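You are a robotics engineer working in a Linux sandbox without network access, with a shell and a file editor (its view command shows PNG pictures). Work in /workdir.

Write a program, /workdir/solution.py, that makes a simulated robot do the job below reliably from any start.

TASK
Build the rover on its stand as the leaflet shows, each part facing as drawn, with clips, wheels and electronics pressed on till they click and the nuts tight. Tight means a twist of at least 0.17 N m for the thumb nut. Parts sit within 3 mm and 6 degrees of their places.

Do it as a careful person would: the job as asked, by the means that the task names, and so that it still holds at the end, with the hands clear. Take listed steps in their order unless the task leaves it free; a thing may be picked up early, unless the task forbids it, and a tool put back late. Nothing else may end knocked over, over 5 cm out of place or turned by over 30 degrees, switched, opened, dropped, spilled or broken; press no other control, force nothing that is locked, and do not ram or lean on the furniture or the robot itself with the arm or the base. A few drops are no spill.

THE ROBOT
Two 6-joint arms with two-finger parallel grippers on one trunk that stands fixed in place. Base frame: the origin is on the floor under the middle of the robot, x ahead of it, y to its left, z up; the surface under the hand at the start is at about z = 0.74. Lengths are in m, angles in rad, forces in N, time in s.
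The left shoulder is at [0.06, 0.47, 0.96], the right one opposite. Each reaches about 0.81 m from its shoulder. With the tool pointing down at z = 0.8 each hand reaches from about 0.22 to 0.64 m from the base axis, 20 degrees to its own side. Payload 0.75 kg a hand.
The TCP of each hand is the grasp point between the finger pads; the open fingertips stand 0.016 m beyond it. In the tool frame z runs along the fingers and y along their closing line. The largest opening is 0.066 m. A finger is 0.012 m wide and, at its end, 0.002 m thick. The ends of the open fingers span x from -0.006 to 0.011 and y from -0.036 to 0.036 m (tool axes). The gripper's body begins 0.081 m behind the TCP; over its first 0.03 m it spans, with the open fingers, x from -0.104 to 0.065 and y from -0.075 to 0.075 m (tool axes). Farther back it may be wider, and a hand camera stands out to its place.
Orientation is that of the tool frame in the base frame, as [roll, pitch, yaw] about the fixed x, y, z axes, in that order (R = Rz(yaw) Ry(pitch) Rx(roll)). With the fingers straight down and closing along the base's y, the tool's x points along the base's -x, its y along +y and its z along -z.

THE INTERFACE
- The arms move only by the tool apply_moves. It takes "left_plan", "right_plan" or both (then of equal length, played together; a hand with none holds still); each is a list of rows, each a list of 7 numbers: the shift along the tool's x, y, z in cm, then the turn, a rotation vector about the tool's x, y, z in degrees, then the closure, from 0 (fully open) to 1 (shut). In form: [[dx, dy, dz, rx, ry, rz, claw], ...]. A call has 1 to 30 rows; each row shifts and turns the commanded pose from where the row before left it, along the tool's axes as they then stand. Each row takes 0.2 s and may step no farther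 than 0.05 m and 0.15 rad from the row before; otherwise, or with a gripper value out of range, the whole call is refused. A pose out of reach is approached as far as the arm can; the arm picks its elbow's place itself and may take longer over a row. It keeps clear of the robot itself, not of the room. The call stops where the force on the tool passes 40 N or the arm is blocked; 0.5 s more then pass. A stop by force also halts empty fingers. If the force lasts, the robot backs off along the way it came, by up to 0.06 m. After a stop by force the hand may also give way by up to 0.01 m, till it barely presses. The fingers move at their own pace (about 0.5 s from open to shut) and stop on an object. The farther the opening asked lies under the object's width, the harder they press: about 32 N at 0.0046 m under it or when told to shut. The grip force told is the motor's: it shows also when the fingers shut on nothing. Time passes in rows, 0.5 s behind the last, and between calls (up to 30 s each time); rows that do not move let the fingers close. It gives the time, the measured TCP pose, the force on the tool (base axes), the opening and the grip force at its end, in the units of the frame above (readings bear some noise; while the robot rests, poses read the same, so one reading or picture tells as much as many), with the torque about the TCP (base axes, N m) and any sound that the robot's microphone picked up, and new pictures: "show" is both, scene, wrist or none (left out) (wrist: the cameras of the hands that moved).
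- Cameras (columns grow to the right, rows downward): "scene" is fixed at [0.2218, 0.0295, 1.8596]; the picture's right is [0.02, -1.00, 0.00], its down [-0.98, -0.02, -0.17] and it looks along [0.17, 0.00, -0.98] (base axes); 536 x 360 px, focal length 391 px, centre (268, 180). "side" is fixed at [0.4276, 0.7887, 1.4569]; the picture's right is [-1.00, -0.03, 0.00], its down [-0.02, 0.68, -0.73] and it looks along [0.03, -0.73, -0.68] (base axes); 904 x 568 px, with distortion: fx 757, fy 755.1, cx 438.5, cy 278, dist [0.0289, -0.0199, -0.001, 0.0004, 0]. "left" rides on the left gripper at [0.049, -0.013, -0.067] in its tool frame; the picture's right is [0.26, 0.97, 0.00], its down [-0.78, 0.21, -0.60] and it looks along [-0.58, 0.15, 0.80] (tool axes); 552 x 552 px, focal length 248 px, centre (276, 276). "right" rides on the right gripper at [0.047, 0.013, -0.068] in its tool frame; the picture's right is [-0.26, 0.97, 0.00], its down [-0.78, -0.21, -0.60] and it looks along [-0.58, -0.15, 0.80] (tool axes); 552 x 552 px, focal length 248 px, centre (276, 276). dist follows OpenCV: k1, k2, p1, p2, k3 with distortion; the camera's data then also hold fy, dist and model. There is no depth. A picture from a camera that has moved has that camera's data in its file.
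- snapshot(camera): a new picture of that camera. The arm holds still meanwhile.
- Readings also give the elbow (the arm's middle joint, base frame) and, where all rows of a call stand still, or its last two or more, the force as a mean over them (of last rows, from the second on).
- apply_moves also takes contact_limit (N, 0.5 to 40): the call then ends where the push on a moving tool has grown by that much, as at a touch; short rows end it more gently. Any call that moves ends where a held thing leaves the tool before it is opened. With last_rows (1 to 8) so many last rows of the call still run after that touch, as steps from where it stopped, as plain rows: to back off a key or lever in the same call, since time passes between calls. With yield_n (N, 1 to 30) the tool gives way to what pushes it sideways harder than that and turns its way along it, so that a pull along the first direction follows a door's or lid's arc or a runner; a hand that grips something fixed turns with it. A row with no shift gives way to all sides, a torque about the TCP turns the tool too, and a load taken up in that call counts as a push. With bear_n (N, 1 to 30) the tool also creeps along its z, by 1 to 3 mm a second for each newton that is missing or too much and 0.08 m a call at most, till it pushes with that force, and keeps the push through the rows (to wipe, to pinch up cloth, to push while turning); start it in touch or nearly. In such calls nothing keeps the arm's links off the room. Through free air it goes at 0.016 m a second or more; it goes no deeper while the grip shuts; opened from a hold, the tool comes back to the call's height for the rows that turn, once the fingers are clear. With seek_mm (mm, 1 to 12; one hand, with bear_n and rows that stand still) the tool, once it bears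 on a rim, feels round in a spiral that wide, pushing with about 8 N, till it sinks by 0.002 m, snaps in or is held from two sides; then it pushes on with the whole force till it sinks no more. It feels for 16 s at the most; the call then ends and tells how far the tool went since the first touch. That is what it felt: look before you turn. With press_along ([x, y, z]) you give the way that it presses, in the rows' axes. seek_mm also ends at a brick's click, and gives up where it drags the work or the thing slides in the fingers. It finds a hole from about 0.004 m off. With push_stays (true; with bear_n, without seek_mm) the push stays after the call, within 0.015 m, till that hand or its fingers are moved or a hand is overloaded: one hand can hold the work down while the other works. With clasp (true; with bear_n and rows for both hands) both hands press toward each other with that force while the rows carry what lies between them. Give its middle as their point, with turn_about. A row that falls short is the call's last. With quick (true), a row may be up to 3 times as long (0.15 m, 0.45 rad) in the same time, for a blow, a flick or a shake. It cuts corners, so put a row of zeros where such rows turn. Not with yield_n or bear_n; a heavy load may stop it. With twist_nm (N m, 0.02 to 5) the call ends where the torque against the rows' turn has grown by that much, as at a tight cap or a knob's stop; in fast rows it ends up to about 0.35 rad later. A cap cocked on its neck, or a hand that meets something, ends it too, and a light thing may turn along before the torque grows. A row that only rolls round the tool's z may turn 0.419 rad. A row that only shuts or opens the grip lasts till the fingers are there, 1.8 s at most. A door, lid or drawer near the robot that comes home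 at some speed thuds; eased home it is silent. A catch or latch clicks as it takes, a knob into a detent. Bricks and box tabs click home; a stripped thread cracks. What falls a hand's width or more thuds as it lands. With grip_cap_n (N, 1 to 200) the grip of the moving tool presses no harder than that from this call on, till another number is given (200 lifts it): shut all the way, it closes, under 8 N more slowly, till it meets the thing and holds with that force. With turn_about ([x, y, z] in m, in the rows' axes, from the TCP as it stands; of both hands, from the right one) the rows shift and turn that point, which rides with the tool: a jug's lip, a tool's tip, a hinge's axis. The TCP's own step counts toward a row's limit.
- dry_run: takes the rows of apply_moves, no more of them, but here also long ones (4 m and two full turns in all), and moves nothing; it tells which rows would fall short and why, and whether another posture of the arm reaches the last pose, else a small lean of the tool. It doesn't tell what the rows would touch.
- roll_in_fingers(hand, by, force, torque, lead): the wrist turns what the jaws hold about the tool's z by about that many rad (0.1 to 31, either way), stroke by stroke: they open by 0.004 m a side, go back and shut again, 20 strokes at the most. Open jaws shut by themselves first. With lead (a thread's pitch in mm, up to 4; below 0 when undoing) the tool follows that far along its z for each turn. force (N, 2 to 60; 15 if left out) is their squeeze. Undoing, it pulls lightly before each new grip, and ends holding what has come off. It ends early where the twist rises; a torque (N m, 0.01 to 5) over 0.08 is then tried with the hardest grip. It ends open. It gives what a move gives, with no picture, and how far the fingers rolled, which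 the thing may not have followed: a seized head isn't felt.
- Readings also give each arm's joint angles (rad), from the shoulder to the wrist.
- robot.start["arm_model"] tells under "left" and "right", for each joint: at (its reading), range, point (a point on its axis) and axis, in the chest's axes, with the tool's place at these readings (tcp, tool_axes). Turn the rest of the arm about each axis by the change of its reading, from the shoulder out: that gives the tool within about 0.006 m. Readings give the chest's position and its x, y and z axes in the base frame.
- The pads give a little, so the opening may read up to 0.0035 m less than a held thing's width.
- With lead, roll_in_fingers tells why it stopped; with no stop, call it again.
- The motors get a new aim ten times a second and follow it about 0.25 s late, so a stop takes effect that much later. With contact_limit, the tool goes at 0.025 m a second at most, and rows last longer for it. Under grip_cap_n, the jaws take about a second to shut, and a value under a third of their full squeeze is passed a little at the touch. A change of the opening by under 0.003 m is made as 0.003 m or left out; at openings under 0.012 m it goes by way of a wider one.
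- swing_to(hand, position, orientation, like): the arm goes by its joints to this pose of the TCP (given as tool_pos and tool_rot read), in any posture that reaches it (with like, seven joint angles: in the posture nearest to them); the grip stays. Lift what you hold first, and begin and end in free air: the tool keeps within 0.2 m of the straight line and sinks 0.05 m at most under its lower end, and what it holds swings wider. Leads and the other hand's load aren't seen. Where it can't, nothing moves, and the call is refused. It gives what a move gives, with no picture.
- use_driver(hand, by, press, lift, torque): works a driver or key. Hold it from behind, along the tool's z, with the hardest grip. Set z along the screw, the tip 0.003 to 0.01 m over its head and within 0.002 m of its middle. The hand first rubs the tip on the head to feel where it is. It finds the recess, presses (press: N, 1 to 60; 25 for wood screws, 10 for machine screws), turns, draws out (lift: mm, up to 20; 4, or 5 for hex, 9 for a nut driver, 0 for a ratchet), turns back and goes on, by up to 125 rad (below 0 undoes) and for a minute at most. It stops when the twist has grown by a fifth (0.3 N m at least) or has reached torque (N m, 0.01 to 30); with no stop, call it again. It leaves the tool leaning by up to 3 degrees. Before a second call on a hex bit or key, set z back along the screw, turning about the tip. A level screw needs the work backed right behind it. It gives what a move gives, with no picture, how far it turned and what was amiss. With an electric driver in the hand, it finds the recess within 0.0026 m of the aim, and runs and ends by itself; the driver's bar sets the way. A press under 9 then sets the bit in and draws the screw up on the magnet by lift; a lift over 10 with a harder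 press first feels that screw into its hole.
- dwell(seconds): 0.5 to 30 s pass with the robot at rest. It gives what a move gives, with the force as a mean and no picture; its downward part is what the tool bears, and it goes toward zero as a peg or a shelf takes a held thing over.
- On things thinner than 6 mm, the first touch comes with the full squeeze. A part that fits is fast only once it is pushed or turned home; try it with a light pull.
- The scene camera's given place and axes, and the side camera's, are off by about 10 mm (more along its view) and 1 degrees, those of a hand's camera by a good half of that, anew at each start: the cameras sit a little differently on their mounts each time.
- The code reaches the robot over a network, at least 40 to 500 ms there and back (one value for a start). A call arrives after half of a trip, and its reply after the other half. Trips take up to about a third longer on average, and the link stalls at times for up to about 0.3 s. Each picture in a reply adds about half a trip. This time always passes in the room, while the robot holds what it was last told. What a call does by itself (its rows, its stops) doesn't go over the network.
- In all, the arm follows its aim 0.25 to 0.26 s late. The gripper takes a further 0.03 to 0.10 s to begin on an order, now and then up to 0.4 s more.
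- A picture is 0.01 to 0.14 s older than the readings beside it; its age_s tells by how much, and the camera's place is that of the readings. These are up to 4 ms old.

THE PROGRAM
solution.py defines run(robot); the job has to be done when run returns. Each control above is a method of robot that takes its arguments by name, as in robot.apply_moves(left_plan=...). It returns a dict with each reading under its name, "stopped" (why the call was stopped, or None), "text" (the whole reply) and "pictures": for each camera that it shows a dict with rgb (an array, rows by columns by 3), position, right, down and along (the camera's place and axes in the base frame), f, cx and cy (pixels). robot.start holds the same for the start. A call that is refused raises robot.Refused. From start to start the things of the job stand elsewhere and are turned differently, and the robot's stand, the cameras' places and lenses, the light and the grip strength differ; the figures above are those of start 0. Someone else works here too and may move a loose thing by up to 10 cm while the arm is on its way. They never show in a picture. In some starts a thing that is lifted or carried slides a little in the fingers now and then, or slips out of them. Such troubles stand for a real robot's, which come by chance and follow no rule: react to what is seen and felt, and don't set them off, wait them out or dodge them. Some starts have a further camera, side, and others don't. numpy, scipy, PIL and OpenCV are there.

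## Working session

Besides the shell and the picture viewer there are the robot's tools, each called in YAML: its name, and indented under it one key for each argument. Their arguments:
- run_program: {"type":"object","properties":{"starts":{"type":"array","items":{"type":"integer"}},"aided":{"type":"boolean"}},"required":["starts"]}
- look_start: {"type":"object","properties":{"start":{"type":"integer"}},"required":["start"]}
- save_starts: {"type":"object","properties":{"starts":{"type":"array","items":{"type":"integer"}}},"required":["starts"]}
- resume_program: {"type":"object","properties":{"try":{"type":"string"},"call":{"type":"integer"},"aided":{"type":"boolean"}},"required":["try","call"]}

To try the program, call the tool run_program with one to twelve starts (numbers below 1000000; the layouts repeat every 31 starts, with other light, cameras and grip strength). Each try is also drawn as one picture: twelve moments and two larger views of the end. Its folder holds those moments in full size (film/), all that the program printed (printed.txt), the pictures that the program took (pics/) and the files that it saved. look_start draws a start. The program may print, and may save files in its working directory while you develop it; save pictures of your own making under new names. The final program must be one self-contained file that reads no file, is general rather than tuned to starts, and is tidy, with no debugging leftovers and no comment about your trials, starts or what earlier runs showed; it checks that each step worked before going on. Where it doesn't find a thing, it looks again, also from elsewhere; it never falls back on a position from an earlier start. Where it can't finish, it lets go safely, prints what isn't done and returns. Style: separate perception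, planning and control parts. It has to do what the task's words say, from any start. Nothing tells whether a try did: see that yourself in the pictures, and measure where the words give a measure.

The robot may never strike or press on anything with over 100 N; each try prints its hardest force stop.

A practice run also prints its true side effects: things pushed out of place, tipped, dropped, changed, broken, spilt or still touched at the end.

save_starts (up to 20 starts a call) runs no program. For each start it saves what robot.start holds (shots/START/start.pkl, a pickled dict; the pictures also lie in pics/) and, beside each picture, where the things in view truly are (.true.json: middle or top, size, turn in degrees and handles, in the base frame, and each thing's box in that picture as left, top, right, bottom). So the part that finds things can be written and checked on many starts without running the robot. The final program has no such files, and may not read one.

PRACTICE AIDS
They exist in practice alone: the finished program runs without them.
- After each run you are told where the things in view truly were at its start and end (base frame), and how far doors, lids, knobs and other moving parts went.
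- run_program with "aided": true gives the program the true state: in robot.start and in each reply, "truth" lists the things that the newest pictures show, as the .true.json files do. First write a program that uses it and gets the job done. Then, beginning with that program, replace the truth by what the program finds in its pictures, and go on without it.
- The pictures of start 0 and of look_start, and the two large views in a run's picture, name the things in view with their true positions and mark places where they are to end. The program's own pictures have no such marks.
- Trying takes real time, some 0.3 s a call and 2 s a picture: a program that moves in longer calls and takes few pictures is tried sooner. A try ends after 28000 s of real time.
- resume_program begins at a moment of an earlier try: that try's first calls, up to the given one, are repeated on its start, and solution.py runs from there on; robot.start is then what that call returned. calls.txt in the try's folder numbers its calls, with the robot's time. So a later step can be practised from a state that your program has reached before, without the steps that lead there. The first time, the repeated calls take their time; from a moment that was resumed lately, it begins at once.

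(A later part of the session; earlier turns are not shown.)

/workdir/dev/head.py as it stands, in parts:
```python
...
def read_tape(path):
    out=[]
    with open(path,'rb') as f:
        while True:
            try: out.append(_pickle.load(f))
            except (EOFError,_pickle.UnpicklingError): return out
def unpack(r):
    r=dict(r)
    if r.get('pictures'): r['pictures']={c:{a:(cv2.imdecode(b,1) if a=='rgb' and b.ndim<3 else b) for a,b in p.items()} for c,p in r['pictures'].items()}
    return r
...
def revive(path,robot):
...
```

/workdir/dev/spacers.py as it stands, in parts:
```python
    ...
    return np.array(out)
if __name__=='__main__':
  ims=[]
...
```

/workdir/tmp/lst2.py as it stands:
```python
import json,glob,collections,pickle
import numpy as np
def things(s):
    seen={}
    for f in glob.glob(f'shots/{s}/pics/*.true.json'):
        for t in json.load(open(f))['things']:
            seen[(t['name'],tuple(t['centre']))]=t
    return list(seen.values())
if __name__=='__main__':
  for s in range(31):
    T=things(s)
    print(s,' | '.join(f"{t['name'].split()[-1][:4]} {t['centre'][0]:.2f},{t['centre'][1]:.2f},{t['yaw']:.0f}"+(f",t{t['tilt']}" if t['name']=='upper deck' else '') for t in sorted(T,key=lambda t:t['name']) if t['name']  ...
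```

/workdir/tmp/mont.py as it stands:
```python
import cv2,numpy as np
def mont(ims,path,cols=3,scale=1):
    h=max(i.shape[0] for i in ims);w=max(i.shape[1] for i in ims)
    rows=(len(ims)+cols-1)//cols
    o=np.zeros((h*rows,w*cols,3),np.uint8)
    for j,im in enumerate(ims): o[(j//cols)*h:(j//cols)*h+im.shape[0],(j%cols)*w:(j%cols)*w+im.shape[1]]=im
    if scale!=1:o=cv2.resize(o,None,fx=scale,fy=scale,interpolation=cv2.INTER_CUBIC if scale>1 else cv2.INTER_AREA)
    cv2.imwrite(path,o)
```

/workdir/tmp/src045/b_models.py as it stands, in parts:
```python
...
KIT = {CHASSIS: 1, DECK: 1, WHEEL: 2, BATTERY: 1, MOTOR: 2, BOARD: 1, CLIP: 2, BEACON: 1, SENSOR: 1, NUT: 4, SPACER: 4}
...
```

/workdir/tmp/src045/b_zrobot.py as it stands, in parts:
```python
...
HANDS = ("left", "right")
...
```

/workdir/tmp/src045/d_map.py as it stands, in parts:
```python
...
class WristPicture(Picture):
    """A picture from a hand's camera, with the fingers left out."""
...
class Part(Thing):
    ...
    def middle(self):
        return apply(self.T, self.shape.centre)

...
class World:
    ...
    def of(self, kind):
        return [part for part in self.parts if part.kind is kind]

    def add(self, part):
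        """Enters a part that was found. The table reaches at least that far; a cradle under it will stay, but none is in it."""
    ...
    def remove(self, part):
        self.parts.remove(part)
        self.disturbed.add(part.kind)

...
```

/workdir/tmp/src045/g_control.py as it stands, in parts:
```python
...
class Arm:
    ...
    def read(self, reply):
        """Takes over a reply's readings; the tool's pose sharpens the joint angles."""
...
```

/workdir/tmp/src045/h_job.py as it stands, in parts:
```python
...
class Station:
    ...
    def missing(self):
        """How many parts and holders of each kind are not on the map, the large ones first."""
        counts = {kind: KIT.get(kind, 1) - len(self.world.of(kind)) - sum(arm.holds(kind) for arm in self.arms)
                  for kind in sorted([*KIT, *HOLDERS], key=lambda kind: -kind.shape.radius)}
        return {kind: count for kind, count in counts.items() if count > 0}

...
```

```bash
cd /workdir && ls runs/045_start202 | head -30; cat tmp/lk.py; for s in 200 201 202 203 204 205 206 207 208 209 210 211; do echo "== $s"; grep -E "DROPPED" runs/045_start$s/log.txt | cut -c1-100 | tail -6; tail -2 runs/045_start$s/printed.txt | cut -c1-200; done
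```

```text
calls.txt
film
film.png
log.txt
looks
pics
printed.txt
solution.py
state1093.pkl
state156.pkl
state1653.pkl
state172.pkl
state196.pkl
state214.pkl
state228.pkl
state318.pkl
state346.pkl
state360.pkl
state381.pkl
state400.pkl
state413.pkl
state44.pkl
state474.pkl
state495.pkl
state507.pkl
state550.pkl
state572.pkl
state595.pkl
state619.pkl
state62.pkl
# lk.py RUN CALL[,CALL..] [x0,y0,x1,y1,scale,cols] : pictures of a run with the model's edges
exec(open('/workdir/dev/lib.py').read())
ra=sys.argv[1].split(':');run=glob.glob('/workdir/runs/%03d_start%s'%(int(ra[0]),ra[1] if len(ra)>1 else '*'))[0];calls=[int(c) for c in sys.argv[2].split(',')]
x0,y0,x1,y1,sc,cols=eval(sys.argv[3]) if len(sys.argv)>3 else (0,0,552,552,1,3)
plain=len(sys.argv)>4
tape={t[0]:t for t in read_tape(run+'/tape.pkl')};ims=[]
for c in calls:
    pics=unpack(tape[c][3]).get('pictures')
    if not pics: print('no picture',c);continue
    data=list(pics.values())[0];im=cv2.resize(data['rgb'][y0:y1,x0:x1,::-1],None,fx=sc,fy=sc,interpolation=cv2.INTER_CUBIC)
    f=f'{run}/looks/{c}.pkl'
    if os.path.exists(f) and not plain:
        T,ff,cen,hand,op,mount,things,held=load_state(f);p=Picture(data);p.T=T
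        fing=Thing(finger_shape(op),T@inv(mount))
        for k,t in enumerate(things+[fing]):
            o=Outline(p,t,things+[fing])
            for q in (p.project(o.points())+.5-[x0,y0])*sc-.5:
                cv2.circle(im,tuple((q*16).astype(int)),9,(255,0,255) if t is fing else (0,255,255) if held and k==len(things)-1 else (0,255,0),-1,cv2.LINE_AA,4)
    cv2.putText(im,str(c),(5,20),0,0.7,(0,0,255),2);ims.append(im)
if os.path.exists('/workdir/tmp/a.png'): os.remove('/workdir/tmp/a.png')
while len(ims)%cols and len(ims)>cols: ims.append(0*ims[0])
cv2.imwrite('/workdir/tmp/a.png',np.vstack([np.hstack(ims[k:k+cols]) for k in range(0,len(ims),cols)]))
== 200
[58 215s cpu69] DROPPED motor 4 of 13 at [272. -59. 806.]
[92 298s cpu77] DROPPED chassis 10 of 14 at [423. -52. 838.]
[139 437s cpu98] DROPPED battery 1 of 25 at [548. -78. 891.]
[283 777s cpu136] DROPPED clip 21 of 29 at [445. -12. 988.]
[317 875s cpu142] DROPPED clip 23 of 25 at [446. -11. 850.]
Trouble: no clip could be brought to its seat
Not done: clip, clip, wheel, wheel, spacer, spacer, spacer, spacer, upper deck, thumb nut, thumb nut, thumb nut, thumb nut, board, beacon, sensor
== 201
[55 218s cpu67] DROPPED spacer 11 of 27 at [389. -34. 828.]
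Trouble: there was no way to put the spacer aside
Not done: chassis, battery, motor, motor, clip, clip, wheel, wheel, spacer, spacer, spacer, spacer, upper deck, thumb nut, thumb nut, thumb nut, thumb nut, board, beacon, sensor
== 202
[107 337s cpu112] DROPPED battery 22 of 29 at [388. 104. 914.]
[237 671s cpu176] DROPPED motor 4 of 16 at [327.  63. 892.]
[423 1076s cpu216] DROPPED wheel 3 of 14 at [324. -71. 873.]
[441 1133s cpu230] DROPPED wheel 12 of 14 at [480.  13. 830.]
[516 1347s cpu247] DROPPED spacer 8 of 27 at [369.  20. 879.]
[1102 2705s cpu328] DROPPED thumb nut 13 of 28 at [374.  52. 906.]
Trouble: no thumb nut could be brought to its seat
Not done: thumb nut, board, beacon, sensor
== 203
[92 335s cpu107] DROPPED spacer 16 of 25 at [ 419. -254.  838.]
[439 1208s cpu185] DROPPED spacer 4 of 18 at [644. 147. 866.]
[552 1530s cpu231] DROPPED upper deck 12 of 49 at [ 621. -368.  858.]
[1300 3141s cpu296] DROPPED thumb nut 17 of 21 at [449. -61. 892.]
Trouble: no thumb nut could be brought to its seat
Not done: thumb nut, board, beacon, sensor
== 204
[107 404s cpu77] DROPPED battery 19 of 23 at [306. 198. 784.]
[256 840s cpu122] DROPPED motor 14 of 24 at [418.  15. 906.]
[279 927s cpu136] DROPPED motor 3 of 22 at [412. -88. 856.]
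[555 1653s cpu194] DROPPED wheel 8 of 18 at [ 408. -135.  917.]
[598 1811s cpu226] DROPPED wheel 5 of 15 at [ 423. -139.  881.]
[1303 3688s cpu339] DROPPED thumb nut 36 of 40 at [352.  12. 889.]
Trouble: no thumb nut could be brought to its seat
Not done: thumb nut, board, beacon, sensor
== 205
[305 779s cpu107] DROPPED spacer 41 of 48 at [548. -41. 947.]
[347 884s cpu119] DROPPED spacer 11 of 25 at [527. 232. 900.]
[711 1696s cpu160] DROPPED thumb nut 2 of 17 at [ 635. -175.  833.]
[1302 3071s cpu224] DROPPED sensor 16 of 31 at [367.  51. 916.]
Trouble: no sensor could be brought to its seat
Not done: sensor
== 206
[54 232s cpu67] DROPPED upper deck 5 of 14 at [ 510. -260.  832.]
[121 436s cpu90] DROPPED chassis 4 of 14 at [444. 158. 853.]
[160 556s cpu107] DROPPED battery 17 of 24 at [387.  48. 913.]
[216 700s cpu120] DROPPED motor 4 of 15 at [330.  97. 892.]
[234 750s cpu124] DROPPED motor 11 of 15 at [448.  90. 847.]
Trouble: no motor could be brought to its seat
Not done: motor, clip, clip, wheel, wheel, spacer, spacer, spacer, spacer, upper deck, thumb nut, thumb nut, thumb nut, thumb nut, board, beacon, sensor
== 207
[420 1230s cpu176] DROPPED spacer 13 of 21 at [558. 151. 933.]
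[633 1918s cpu296] DROPPED upper deck 17 of 19 at [471.  95. 895.]
Trouble: no upper deck could be brought to its seat
Not done: upper deck, thumb nut, thumb nut, thumb nut, thumb nut, board, beacon, sensor
== 208
[90 308s cpu85] DROPPED clip 7 of 19 at [ 429. -139.  819.]
[107 353s cpu91] DROPPED clip 13 of 17 at [ 306. -156.  777.]
[343 849s cpu132] DROPPED wheel 7 of 13 at [469.  38. 870.]
[362 909s cpu143] DROPPED wheel 4 of 17 at [359.  10. 930.]
Trouble: the board is not where it was
The rover is built.
== 209
[371 942s cpu116] DROPPED spacer 5 of 28 at [387. 274. 852.]
[389 996s cpu125] DROPPED spacer 29 of 47 at [540.  59. 946.]
[504 1316s cpu183] DROPPED upper deck 20 of 22 at [419. -50. 892.]
[718 1873s cpu282] DROPPED thumb nut 9 of 40 at [ 619. -247.  815.]
[939 2331s cpu302] DROPPED thumb nut 6 of 16 at [ 445. -158.  885.]
Trouble: no thumb nut could be brought to its seat
Not done: thumb nut, board, beacon, sensor
== 210
[130 433s cpu83] DROPPED chassis 1 of 12 at [525. 240. 844.]
[170 544s cpu100] DROPPED battery 5 of 20 at [569. 343. 845.]
[361 1026s cpu145] DROPPED wheel 10 of 14 at [573. 189. 837.]
[381 1099s cpu156] DROPPED wheel 5 of 37 at [ 355. -197.  864.]
[589 1641s cpu194] DROPPED spacer 11 of 13 at [457. 139. 901.]
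Trouble: no spacer could be brought to its seat
Not done: spacer, upper deck, thumb nut, thumb nut, thumb nut, thumb nut, board, beacon, sensor
== 211
[718 1871s cpu157] DROPPED thumb nut 6 of 19 at [531.  -9. 846.]
[969 2596s cpu191] DROPPED thumb nut 13 of 15 at [349. 136. 873.]
Trouble: no thumb nut could be brought to its seat
Not done: thumb nut, board, beacon, sensor
```

```bash
cd /workdir && ls runs/045_start202/film; python3 - <<'E'
import cv2,glob,numpy as np,os
ims=[]
for s in (200,202,203,204,205,206,209,210):
    f=sorted(glob.glob(f'runs/045_start{s}/film/*'))
    im=cv2.imread(f[-1]);print(s,f[-1],im.shape)
E
```

```text
00_0s.png
01_96s.png
02_248s.png
03_384s.png
04_742s.png
05_1133s.png
06_1546s.png
07_2117s.png
08_2898s.png
09_3400s.png
10_4042s.png
11_4702s.png
200 runs/045_start200/film/11_1300s.png (400, 640, 3)
202 runs/045_start202/film/11_4702s.png (400, 640, 3)
203 runs/045_start203/film/11_5221s.png (400, 640, 3)
204 runs/045_start204/film/11_7337s.png (400, 640, 3)
205 runs/045_start205/film/11_4882s.png (400, 640, 3)
206 runs/045_start206/film/11_3237s.png (400, 640, 3)
209 runs/045_start209/film/11_2799s.png (400, 640, 3)
210 runs/045_start210/film/11_3702s.png (400, 640, 3)
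```

View /workdir/runs/045_start202/film.png

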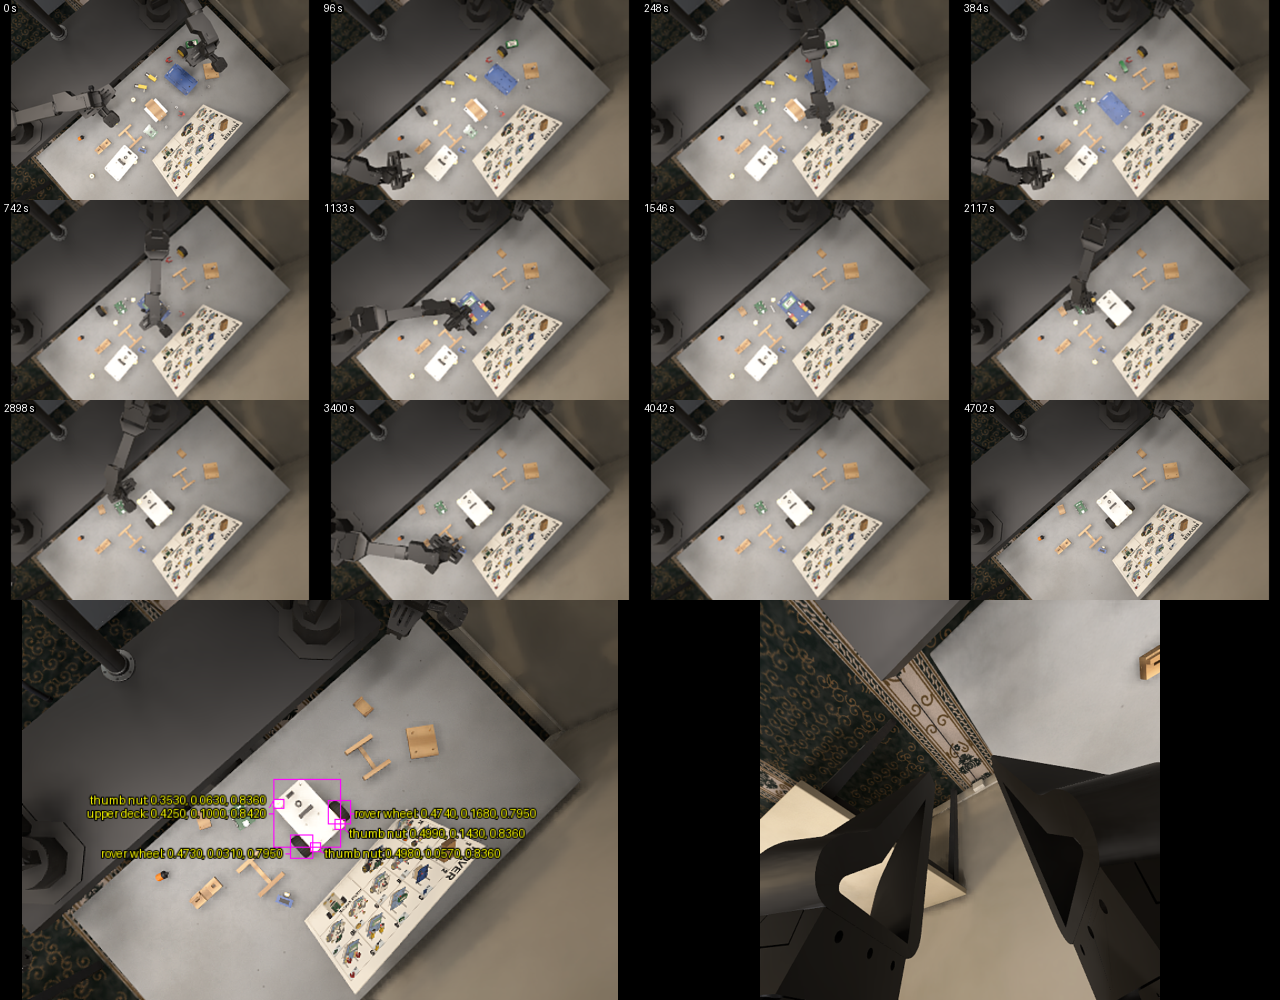

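```bash
cd /workdir && grep -A14 "DROPPED thumb nut" runs/045_start202/log.txt | cut -c1-170; grep -A14 "DROPPED sensor" runs/045_start205/log.txt | cut -c1-170; sed -n 1100,1112p runs/045_start202/calls.txt | cut -c1-150; python3 - <<'E'
exec(open('/workdir/dev/lib.py').read())
for s,c in ((202,1102),(205,1302)):
    tape=read_tape(f'runs/045_start{s}/tape.pkl')
    for t in tape:
        if c-1<=t[0]<c+14: print(s,t[0],t[1],t[3].get('heard'),t[3].get('stopped'),list((t[3].get('pictures') or {}).keys()))
E
```

```text
[1102 2705s cpu328] DROPPED thumb nut 13 of 28 at [374.  52. 906.]
[1102 2705s cpu328] TROUBLE the arm was stopped on its way
[1103 2706s cpu328] HEARD thud
[1103 2706s cpu328] opening 0 0.0 25.6
[1104 2707s cpu328] opening 10.0 10.1 0.0
[1106 2710s cpu328] opening 35 34.9 0.0
[1110 2728s cpu330] examine thumb nut [646.7  328.02 749.  ] 1 [0.13 0.12 0.21 0.2  0.21]
[1110 2728s cpu331] examine thumb nut [ 396.85 -265.28  753.  ] 1 [0.1  0.13 0.17 0.07 0.07]
[1110 2728s cpu332] examine thumb nut [ 396.45 -210.94  753.  ] 1 [0.2  0.17 0.13 0.1  0.18 0.15 0.15]
[1110 2728s cpu334] examine thumb nut [425.62 -79.22 753.  ] 2 [0.12 0.07 0.09 0.13 0.1  0.08]
[1110 2728s cpu336] examine thumb nut [414.56 -88.68 749.  ] 2 [0.1  0.08 0.09 0.13 0.12 0.13]
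[1110 2728s cpu337] examine thumb nut [ 403.38 -277.83  749.  ] 1 [0.18 0.13 0.12 0.08 0.11 0.17 0.09]
[1110 2728s cpu338] examine thumb nut [ 395.23 -214.94  749.  ] 1 [0.17 0.11 0.1  0.13 0.18 0.15 0.15]
[1110 2728s cpu339] examine thumb nut [ 506.38 -560.33  749.  ] 1 [0.17 0.16 0.13 0.08 0.13 0.13 0.11]
[1110 2728s cpu341] examine thumb nut [ 411.47 -128.83  749.  ] 3 [0.11 0.08 0.07 0.2  0.16 0.14]
[1302 3071s cpu224] DROPPED sensor 16 of 31 at [367.  51. 916.]
[1302 3071s cpu224] TROUBLE the arm was stopped on its way
[1303 3072s cpu224] opening 0 0.0 23.3
[1304 3073s cpu224] opening 10.0 9.9 0.1
[1306 3077s cpu224] opening 35 35.0 0.0
[1373 3284s cpu250] examine sensor [ 833.29 -228.43  752.  ] 0 []
[1373 3284s cpu251] examine sensor [ 826.15 -265.79  752.  ] 1 [ 0.04  0.08  0.07  0.04  0.02 -0.01]
[1373 3284s cpu254] examine sensor [716.29 127.88 752.  ] 2 [0.22 0.18 0.19 0.13 0.13 0.13 0.08 0.08 0.05]
[1407 3385s cpu272] examine sensor [817.31 -93.14 752.  ] 2 [ 0.02  0.02  0.02 -0.04 -0.06 -0.05]
[1407 3385s cpu275] examine sensor [ 801.8  -153.96  752.  ] 3 [0.1  0.08 0.08 0.03 0.   0.02]
[1407 3385s cpu276] examine sensor [816.85 -16.   752.  ] 1 [ 0.02  0.02  0.01 -0.05 -0.05 -0.05]
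[1407 3385s cpu282] TROUBLE no sensor could be brought to its seat
[1433 3486s cpu295] examine sensor [ 210.74 -109.91  752.  ] 5 [0.12 0.12 0.1  0.06 0.06 0.04]
[1433 3486s cpu299] examine sensor [ 211.96 -252.16  752.  ] 3 [0.17 0.14 0.14 0.11 0.08 0.08 0.12 0.11 0.11]
[1433 3486s cpu302] examine sensor [ 211.9  -395.72  752.  ] 4 [0.14 0.14 0.14 0.09 0.07 0.06]
1100 2697.9 s apply_moves
1101 2700.6 s apply_moves
1102 2704.7 s apply_moves
1103 2705.8 s apply_moves
1104 2706.8 s apply_moves
1105 2709.4 s apply_moves
1106 2710.5 s apply_moves
1107 2713.3 s apply_moves
1108 2720.0 s apply_moves
1109 2721.6 s apply_moves
1110 2728.3 s apply_moves
1111 2752.6 s apply_moves
1112 2756.8 s apply_moves
202 1101 apply_moves None None ['left']
202 1102 apply_moves thud None []
202 1103 apply_moves thud None []
202 1104 apply_moves None None []
202 1105 apply_moves None None []
202 1106 apply_moves None None []
202 1107 apply_moves None None ['left']
202 1108 apply_moves None None []
202 1109 apply_moves None None ['left']
202 1110 apply_moves None None ['left']
202 1111 apply_moves None None []
202 1112 apply_moves None None ['right']
202 1113 apply_moves None None ['right']
202 1114 apply_moves None None ['right']
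202 1115 apply_moves None None ['right']
205 1301 apply_moves None None ['right']
205 1302 apply_moves thud, thud None []
205 1303 apply_moves None None []
205 1304 apply_moves None None []
205 1305 apply_moves None None []
205 1306 apply_moves None None []
205 1307 apply_moves None None []
205 1308 apply_moves None None ['left']
205 1309 apply_moves None None ['left']
205 1310 apply_moves None None ['left']
205 1311 apply_moves None None ['left']
205 1312 apply_moves None None []
205 1313 apply_moves None None ['right']
205 1314 apply_moves None None ['right']
205 1315 apply_moves None None ['right']
```

```bash
cd /workdir && cat > tmp/truth_end.py <<'E'
# truth_end.py RUN:S pattern : what the run's reply file says about true places
import sys,glob
E
ls runs/045_start202/pics | head -3; ls runs/045_start202/pics | wc -l; cat runs/045_start202/printed.txt | head -30 | cut -c1-200; python3 tmp/lk.py 45:205 1308,1309,1310,1311 "(0,0,552,552,1,2)" plain
```

```text
000_left.json
000_left.png
000_right.json
1904
Trouble: the arm was stopped on its way
Trouble: the arm was stopped on its way
Trouble: the arm was stopped on its way
Trouble: the arm was stopped on its way
Trouble: the arm was stopped on its way
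Trouble: the arm was stopped on its way
Trouble: no thumb nut could be brought to its seat
Trouble: no thumb nut could be brought to its seat
Trouble: no thumb nut could be brought to its seat
Trouble: no thumb nut could be brought to its seat
Trouble: no thumb nut could be brought to its seat
Trouble: no thumb nut could be brought to its seat
Not done: thumb nut, board, beacon, sensor
```

View /workdir/tmp/a.png

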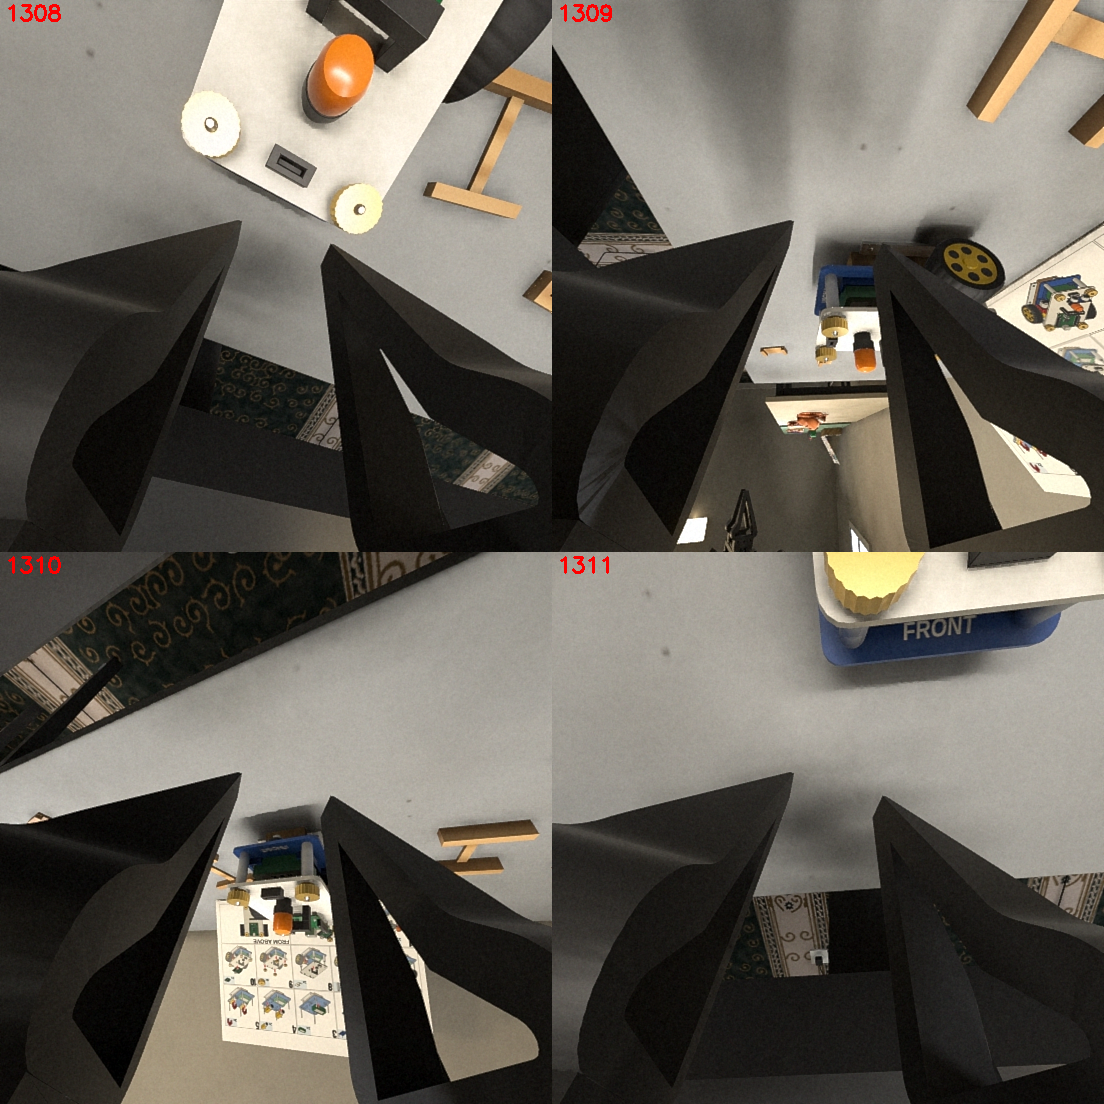

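```bash
cd /workdir && cat tmp/d12.py; cat dev/plan_lib.py | head -60; cat dev/mkstate.py; cat dev/lib.py | head -40; for s in 200 201 203 204 206 207 209 210; do echo "== $s: $(ls runs/045_start$s | grep state | sed 's/state//;s/.pkl//' | sort -n | tail -4 | tr '\n' ' ')"; done
```

```text
# the finder on the pictures after the wheel drops
exec(open('/workdir/dev/lib.py').read())
for s,state,calls in ((104,378,range(395,399)),(105,351,range(370,374))):
    run=f'/workdir/runs/043_start{s}';st=revive(f'{run}/state{state}.pkl',None);W=st.world;pics=[]
    W.remove([p for p in W.of(WHEEL) if p.loose()][0])
    for c,name,k,rep in read_tape(run+'/tape.pkl'):
        if c in calls:
            rep=unpack(rep);hand=list(rep['pictures'])[0];arm=st.arms[HANDS.index(hand)];arm.read(rep)
            pics.append(WristPicture(rep['pictures'][hand],arm.calibration,arm.reading,arm.opening,False))
    f=Finder(W,pics);f.tighten();t=time.time();got=f.find(WHEEL,1);print(time.time()-t)
    for p in got:
        print(p.T[:3,0].round(2));plan_transfers(W,st.arms,p,st.goals([st.seats[6 if not st.filled(st.seats[6]) else 7]]))
exec(open('/workdir/dev/lib.py').read())
import collections
def stock(s):
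    fs=sorted(glob.glob(f'/workdir/stocks/{s}.pkl'))
    st=load_state(fs[0]) if fs else load_state(f'/workdir/tmp/found{s}.pkl')[0]
    st.__class__=Builder;st.seats=[x for step in assembly_steps() for x in step];W=st.world;st.clearings=collections.Counter();W.__dict__.setdefault("around_deck",[]);W.__dict__.setdefault("disturbed",set())
    for p in W.parts: p.seat=None;p.part=None;p.levels=None;p.absences=0;p.fast=False
    for p in W.clutter: p.part=None
    for a in st.arms:
        c=a.calibration;a.held=None;a.failures=[];a.chain=c.chain=Chain(a.chain.shoulder)
        if not hasattr(c,'local'): c.local,c.local_doubt,c.locality=np.zeros(6),np.diag(c.LOCAL_SPREAD**2),np.zeros(6)
    W.clutter[0]=Thing(trunk_shape(),np.eye(4))
    if not fs: W.table=np.vstack([p.middle() for p in W.parts if p.kind is not LEAFLET]+[apply(W.of(LEAFLET)[0].T,[(0,-200,0),(0,200,0)])])
    return st
def diag(st,stop,part,name):
    K=part.kind;W=st.world
    holds=[(a,g) for a in st.arms for g in grasps_of(K)];room=Room(W.obstacles(part))
    tr=Transfers(K,holds,stop,[],[stop],room,room);c=tr.cost[0];out=collections.defaultdict(collections.Counter)
    for y,h in zip(*np.nonzero(np.isfinite(c))):
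        a,g=holds[h];T=stop.poses(K)[0][y]@g.T;sh=gripper_shape(a.hand,g.opening)
        why={(o.part.kind.name if o.part else 'clutter') for r in (0,18,45) for o,d in room.within(Thing(sh,pose(r*EZ)@T),1)}
        if height_over_table(Thing(sh,T))<0.7: why.add('table')
        t=angle_between(T[:3,2],-EZ)/DEG*(-1 if T[2,0]>0 else 1)
        out[a.hand[0],round(g.width),int(round(t/10)*10)][','.join(sorted(w[:5] for w in why)) or 'OK']+=1
    print('   ',name,stop.T[:3,3].round(),'up',stop.T[2,:3].round(1),' '.join(f"{k[0]}w{k[1]}t{k[2]}:"+('OK%d'%v['OK'] if 'OK' in v else '/'.join(list(v)[:2])) for k,v in sorted(out.items())))
# mkstate.py RUN SRCSTATE CALL SEAT[,SEAT] : replays a run with its own code up to a call and saves the state there
import sys,glob
RD=glob.glob('/workdir/runs/%03d_*'%int(sys.argv[1].split('_')[0])+(sys.argv[1].split('_')[1] if '_' in sys.argv[1] else ''))[0]
exec(compile(open(RD+'/solution.py').read(),'sol','exec'))
_LOG[0]=None;note=lambda *a:None
src,call=sys.argv[2],int(sys.argv[3]);c0=int(src.split('state')[-1][:-4])
rb=Replay(RD,c0);rb.tape=[t for t in rb.tape if t[0]<=call];st=revive(src,rb)
try:
    for k in sys.argv[4].split(','): st.fill(st.seats[int(k)])
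except Replay.End: pass
for a in st.arms: a.restart(a.reading,True);a.reply={**a.reply,'pictures':None}
save_state(st,f'{RD}/state{call}.pkl');print('saved',_CALLS[0])
import sys,pickle,json,os,time,glob
sys.path[:0]=['/workdir/tmp']
for f in sorted(glob.glob('/workdir/src/*.py')): exec(compile(open(f).read(),f,'exec'))
exec(compile(open('/workdir/dev/head.py').read(),'head','exec'))
from mont import mont
from lst2 import things as truth
np.set_printoptions(precision=2,suppress=True,linewidth=200)
def overlay(p,outs,sc=2,size=None,pad=25,label=''):
    uv=np.vstack([p.project(o.points()) for o in outs]+[np.zeros((0,2))])
    if not len(uv): uv=np.array([[200,200],[300,300.]])
    c=(uv.min(0)+uv.max(0))/2;half=np.ptp(uv,axis=0).max()/2+pad
    if size: sc=size/(2*half)
    M=np.array([[sc,0,-(c[0]-half)*sc],[0,sc,-(c[1]-half)*sc]])
    im=cv2.warpAffine(p.rgb[...,::-1].copy(),M,(int(2*half*sc+.5),)*2,flags=cv2.INTER_CUBIC)
    for o in outs:
        if not len(o.index):continue
        t=o.misses(0.9)[1]
        for q,tt in zip(p.project(o.points())@M[:,:2].T+M[:,2],t):
            cv2.circle(im,tuple((q*16).astype(int)),10,(0,255,0) if tt>0.3 else (0,0,255),-1,cv2.LINE_AA,4)
    cv2.putText(im,'%s %s'%(label,' '.join('%.2f'%o.quality() for o in outs[:4])),(5,20),0,0.6,(0,255,255),2)
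    return im
def start(s): return pickle.load(open(f'/workdir/shots/{s}/start.pkl','rb'))
== 200: 259 273 308 442 
== 201: 42 89 
== 203: 1180 1200 1290 1858 
== 204: 1452 1632 1736 2385 
== 206: 259 274 325 984 
== 207: 451 570 621 1163 
== 209: 929 966 1066 1097 
== 210: 533 556 580 1160 
```

```bash
cd /workdir && sed -n 1,384p src/c_vision.py | grep -n -E "^class |^def |    def " ; sed -n '/^def match_poses/,$p' src/c_vision.py; sed -n '/^def cast/,/^class/p' src/a_geometry.py src/c_vision.py | head -40; grep -n "def cover" -A22 src/c_vision.py; grep -n "def on_level" -A8 src/c_vision.py; grep -n "^MATERIALS" -A18 src/*.py | cut -c1-170
```

```text
14:def ramp(value, low, high):
18:def likeness(colours, glare):
41:class Frame:
44:    def __init__(self, T):
48:class Picture(Frame):
53:    def __init__(self, data):
70:    def table_colour(self, smooth):
82:    def project(self, points):
86:    def rays(self, uv):
90:    def on_level(self, uv, z):
94:    def shows(self, uv, margin=2):
99:    def sample(self, uv):
103:    def cover(self, things, margin):
114:    def share_seen(self, thing):
120:class Thing(Frame):
123:    def __init__(self, shape, T, part=None):
128:def cast(things, origin, rays):
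146:class Outline:
149:    def __init__(self, picture, thing, others=(), most=900):
181:    def points(self):
184:    def search(self, reach):
207:    def agreement(self, plus, minus):
222:    def misses(self, spread):
229:    def pull(self):
235:    def support(self):
239:    def quality(self):
243:    def outdoes(self, other):
250:    def evidence(self):
260:class Tie:
263:    def __init__(self, frame, shift, turn, to=None, at=None):
272:class Fit:
275:    def __init__(self, sights, ties, others=()):
282:    def run(self, reach=6, most=900):
293:    def rows(self, outline, spread):
303:    def tie_rows(self, tie):
310:    def step(self, spread):
317:    def quality(self, thing):
324:class Matcher:
327:    def __init__(self, picture, middle, half, slack=1.2):
343:    def best_shift(self, outline, reach):
366:def match_poses(picture, shape, poses, reach, others=(), level=True):
def match_poses(picture, shape, poses, reach, others=(), level=True):
    """Ranks poses of a shape, each shifted by up to reach mm (on its level, or across the view)."""
    middles = np.array([apply(T, shape.centre) for T in poses])
    local = apply(inv(picture.T), middles.mean(0))
    if local[2] < 20:
        return []
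    scale = picture.f / local[2]
    pixels = int(np.clip(reach * scale, 2, 90))
    extent = (shape.radius + np.linalg.norm(middles - middles.mean(0), axis=1).max()) * scale * norm(local) / local[2]
    matcher = Matcher(picture, picture.project(middles.mean(0)), min(extent + pixels + 6, 420))
    ranked = []
    for T, middle in zip(poses, middles):
        outline = Outline(picture, Thing(shape, T), others, most=70)
        if len(outline.index) > 5:
            score, shift = matcher.best_shift(outline, pixels)
            uv, eye = picture.project(middle) + shift, picture.T[:3, 3]
            moved = picture.on_level(uv, middle[2]) if level else eye + picture.rays(uv) * norm(middle - eye)
            ranked.append((score, pose(moved - middle) @ T))
    return sorted(ranked, key=lambda entry: -entry[0])
def cast(things, origin, rays):
    """First hits of unit rays: distance, thing, solid, material and normal."""
    distance, normal = np.full(len(rays), np.inf), np.zeros((len(rays), 3))
    which, solid, material = np.full(len(rays), -1), np.full(len(rays), -1), np.full(len(rays), UNKNOWN)
    for number, thing in enumerate(things):
        to = apply(thing.T, thing.shape.centre) - origin
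        ahead = rays @ to
        index = np.flatnonzero(to @ to - thing.shape.radius ** 2 < ahead * np.abs(ahead))
        if len(index):
            d, owner, n = thing.shape.cast(apply(inv(thing.T), origin), rays[index] @ thing.T[:3, :3])
            hit = d < distance[index]
            index, owner = index[hit], owner[hit]
            distance[index], which[index], solid[index] = d[hit], number, owner
            material[index] = np.array([MATERIAL[s.material] for s in thing.shape.solids])[owner]
            normal[index] = n[hit] @ thing.T[:3, :3].T
    return distance, which, solid, material, normal


class Outline:
103:    def cover(self, things, margin):
104-        """The pixels that things cover, widened by a margin."""
105-        mask = np.zeros_like(self.hidden)
106-        for thing in things:
107-            for solid in thing.shape.solids:
108-                corners = apply(thing.T, solid.corners)
109-                uv = self.project(corners[(corners - self.T[:3, 3]) @ self.T[:3, 2] > 2])
110-                if len(uv) > 2:
111-                    cv2.fillConvexPoly(mask, cv2.convexHull(np.clip(np.rint(uv), -9999, 9999).astype(np.int32)), 1)
112-        return cv2.dilate(mask, cv2.getStructuringElement(cv2.MORPH_ELLIPSE, (2 * margin + 1,) * 2))
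113-
114-    def share_seen(self, thing):
115-        """How much of a thing lies in the picture and outside its hidden parts."""
116-        points = apply(thing.T, thing.shape.points[::max(1, len(thing.shape.points) // 40)])
117-        return float((self.shows(self.project(points)) & ((points - self.T[:3, 3]) @ self.T[:3, 2] > 15)).mean())
118-
119-
120-class Thing(Frame):
121-    """A shape at a pose."""
122-
123-    def __init__(self, shape, T, part=None):
124-        super().__init__(T)
125-        self.shape, self.part = shape, part
90:    def on_level(self, uv, z):
91-        rays = self.rays(uv)
92-        return self.T[:3, 3] + rays * ((z - self.T[2, 3]) / np.minimum(rays[..., 2], -1e-3))[..., None]
93-
94-    def shows(self, uv, margin=2):
95-        inside = ((uv > margin) & (uv < self.size - 1 - margin)).all(-1)
96-        u, v = np.moveaxis(np.clip(np.rint(uv), 0, self.size - 1).astype(int), -1, 0)
97-        return inside & (self.hidden[v, u] == 0)
98-
src/c_vision.py:5:MATERIALS = ["blue", "green", "red", "yellow", "brass", "wood", "orange", "black", "white", "metal", "hole", "other"]
src/c_vision.py-6-MATERIAL = {name: number for number, name in enumerate(MATERIALS)}
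src/c_vision.py-7-UNKNOWN = MATERIAL["other"]
src/c_vision.py-8-# hue and its spread in degrees, and the saturations between which the colour becomes certain
src/c_vision.py-9-HUES = {"blue": (222, 16, 0.06, 0.22), "green": (142, 22, 0.05, 0.18), "red": (0, 10, 0.12, 0.3),
src/c_vision.py-10-        "yellow": (50, 7, 0.12, 0.4), "brass": (43, 8, 0.08, 0.25), "wood": (31, 7, 0.1, 0.25),
src/c_vision.py-11-        "orange": (22, 8, 0.3, 0.5)}
src/c_vision.py-12-
src/c_vision.py-13-
src/c_vision.py-14-def ramp(value, low, high):
src/c_vision.py-15-    return np.clip((value - low) / (high - low), 0, 1)
src/c_vision.py-16-
src/c_vision.py-17-
src/c_vision.py-18-def likeness(colours, glare):
src/c_vision.py-19-    """How much colours (the bare table being 1, 1, 1) look like each material.
src/c_vision.py-20-
src/c_vision.py-21-    Where red reaches the glare, wood and orange turn toward yellow; brass may shine white.
src/c_vision.py-22-    """
src/c_vision.py-23-    r, g, b = np.moveaxis(colours, -1, 0)
```

```bash
cd /workdir && cat > tmp/d13.py <<'E'
# the finder on the pictures after drops:  d13.py S[,S..] [view]
exec(open('/workdir/dev/lib.py').read())
CASES={200:(308,317,'clip'),203:(1858,1300,'thumb nut'),204:(2385,1303,'thumb nut'),206:(984,234,'motor'),207:(1163,633,'upper deck'),210:(1160,589,'spacer'),209:(1097,939,'thumb nut'),201:(89,55,'spacer')}
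def load(s,count=4):
    state,call,name=CASES[s];kind=[k for k in KIT if k.name==name][0]
    run=f'/workdir/runs/045_start{s}';st=revive(f'{run}/state{state}.pkl',None);W=st.world;pics=[];calls=[]
    for a in st.arms: a.held=None
    W.disturbed.add(kind)
    for c,name,k,rep in read_tape(run+'/tape.pkl'):
        if c>call and rep.get('pictures') and len(pics)<count:
            rep=unpack(rep);hand=list(rep['pictures'])[0];arm=st.arms[HANDS.index(hand)];arm.read(rep);calls.append(c)
            pics.append(WristPicture(rep['pictures'][hand],arm.calibration,arm.reading,arm.opening,False))
    return st,W,kind,pics,calls
if __name__=='__main__' and len(sys.argv)>1 and sys.argv[0].endswith('d13.py'):
  rows=[]
  for s in map(int,sys.argv[1].split(',')):
    st,W,kind,pics,calls=load(s);print(s,kind.name,calls,'missing',{k.name:v for k,v in st.missing().items()},[(p.middle().round(),p.seat and st.seats.index(p.seat)) for p in W.of(kind)])
    rows.append(np.hstack([cv2.resize(p.rgb[:400,:,::-1],None,fx=.8,fy=.8,interpolation=cv2.INTER_AREA) for p in pics]))
  if os.path.exists('/workdir/tmp/a.png'): os.remove('/workdir/tmp/a.png')
  cv2.imwrite('/workdir/tmp/a.png',np.vstack(rows))
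E
python3 tmp/d13.py 200,203,204,206
```

```text
200 clip [323, 324, 325, 326] missing {'clip': 1} [(array([310.,  60., 748.]), None)]
203 thumb nut [1305, 1306, 1307, 1308] missing {'thumb nut': 1} [(array([ 594., -141.,  836.]), 13), (array([594., -55., 836.]), 14), (array([ 449., -136.,  836.]), 15)]
204 thumb nut [1309, 1310, 1311, 1314] missing {'thumb nut': 1} [(array([498.,   6., 837.]), 13), (array([499.,  92., 836.]), 14), (array([353.,  12., 836.]), 15)]
206 motor [239, 240, 241, 243] missing {'motor': 1} [(array([452.,  95., 795.]), 2)]
```

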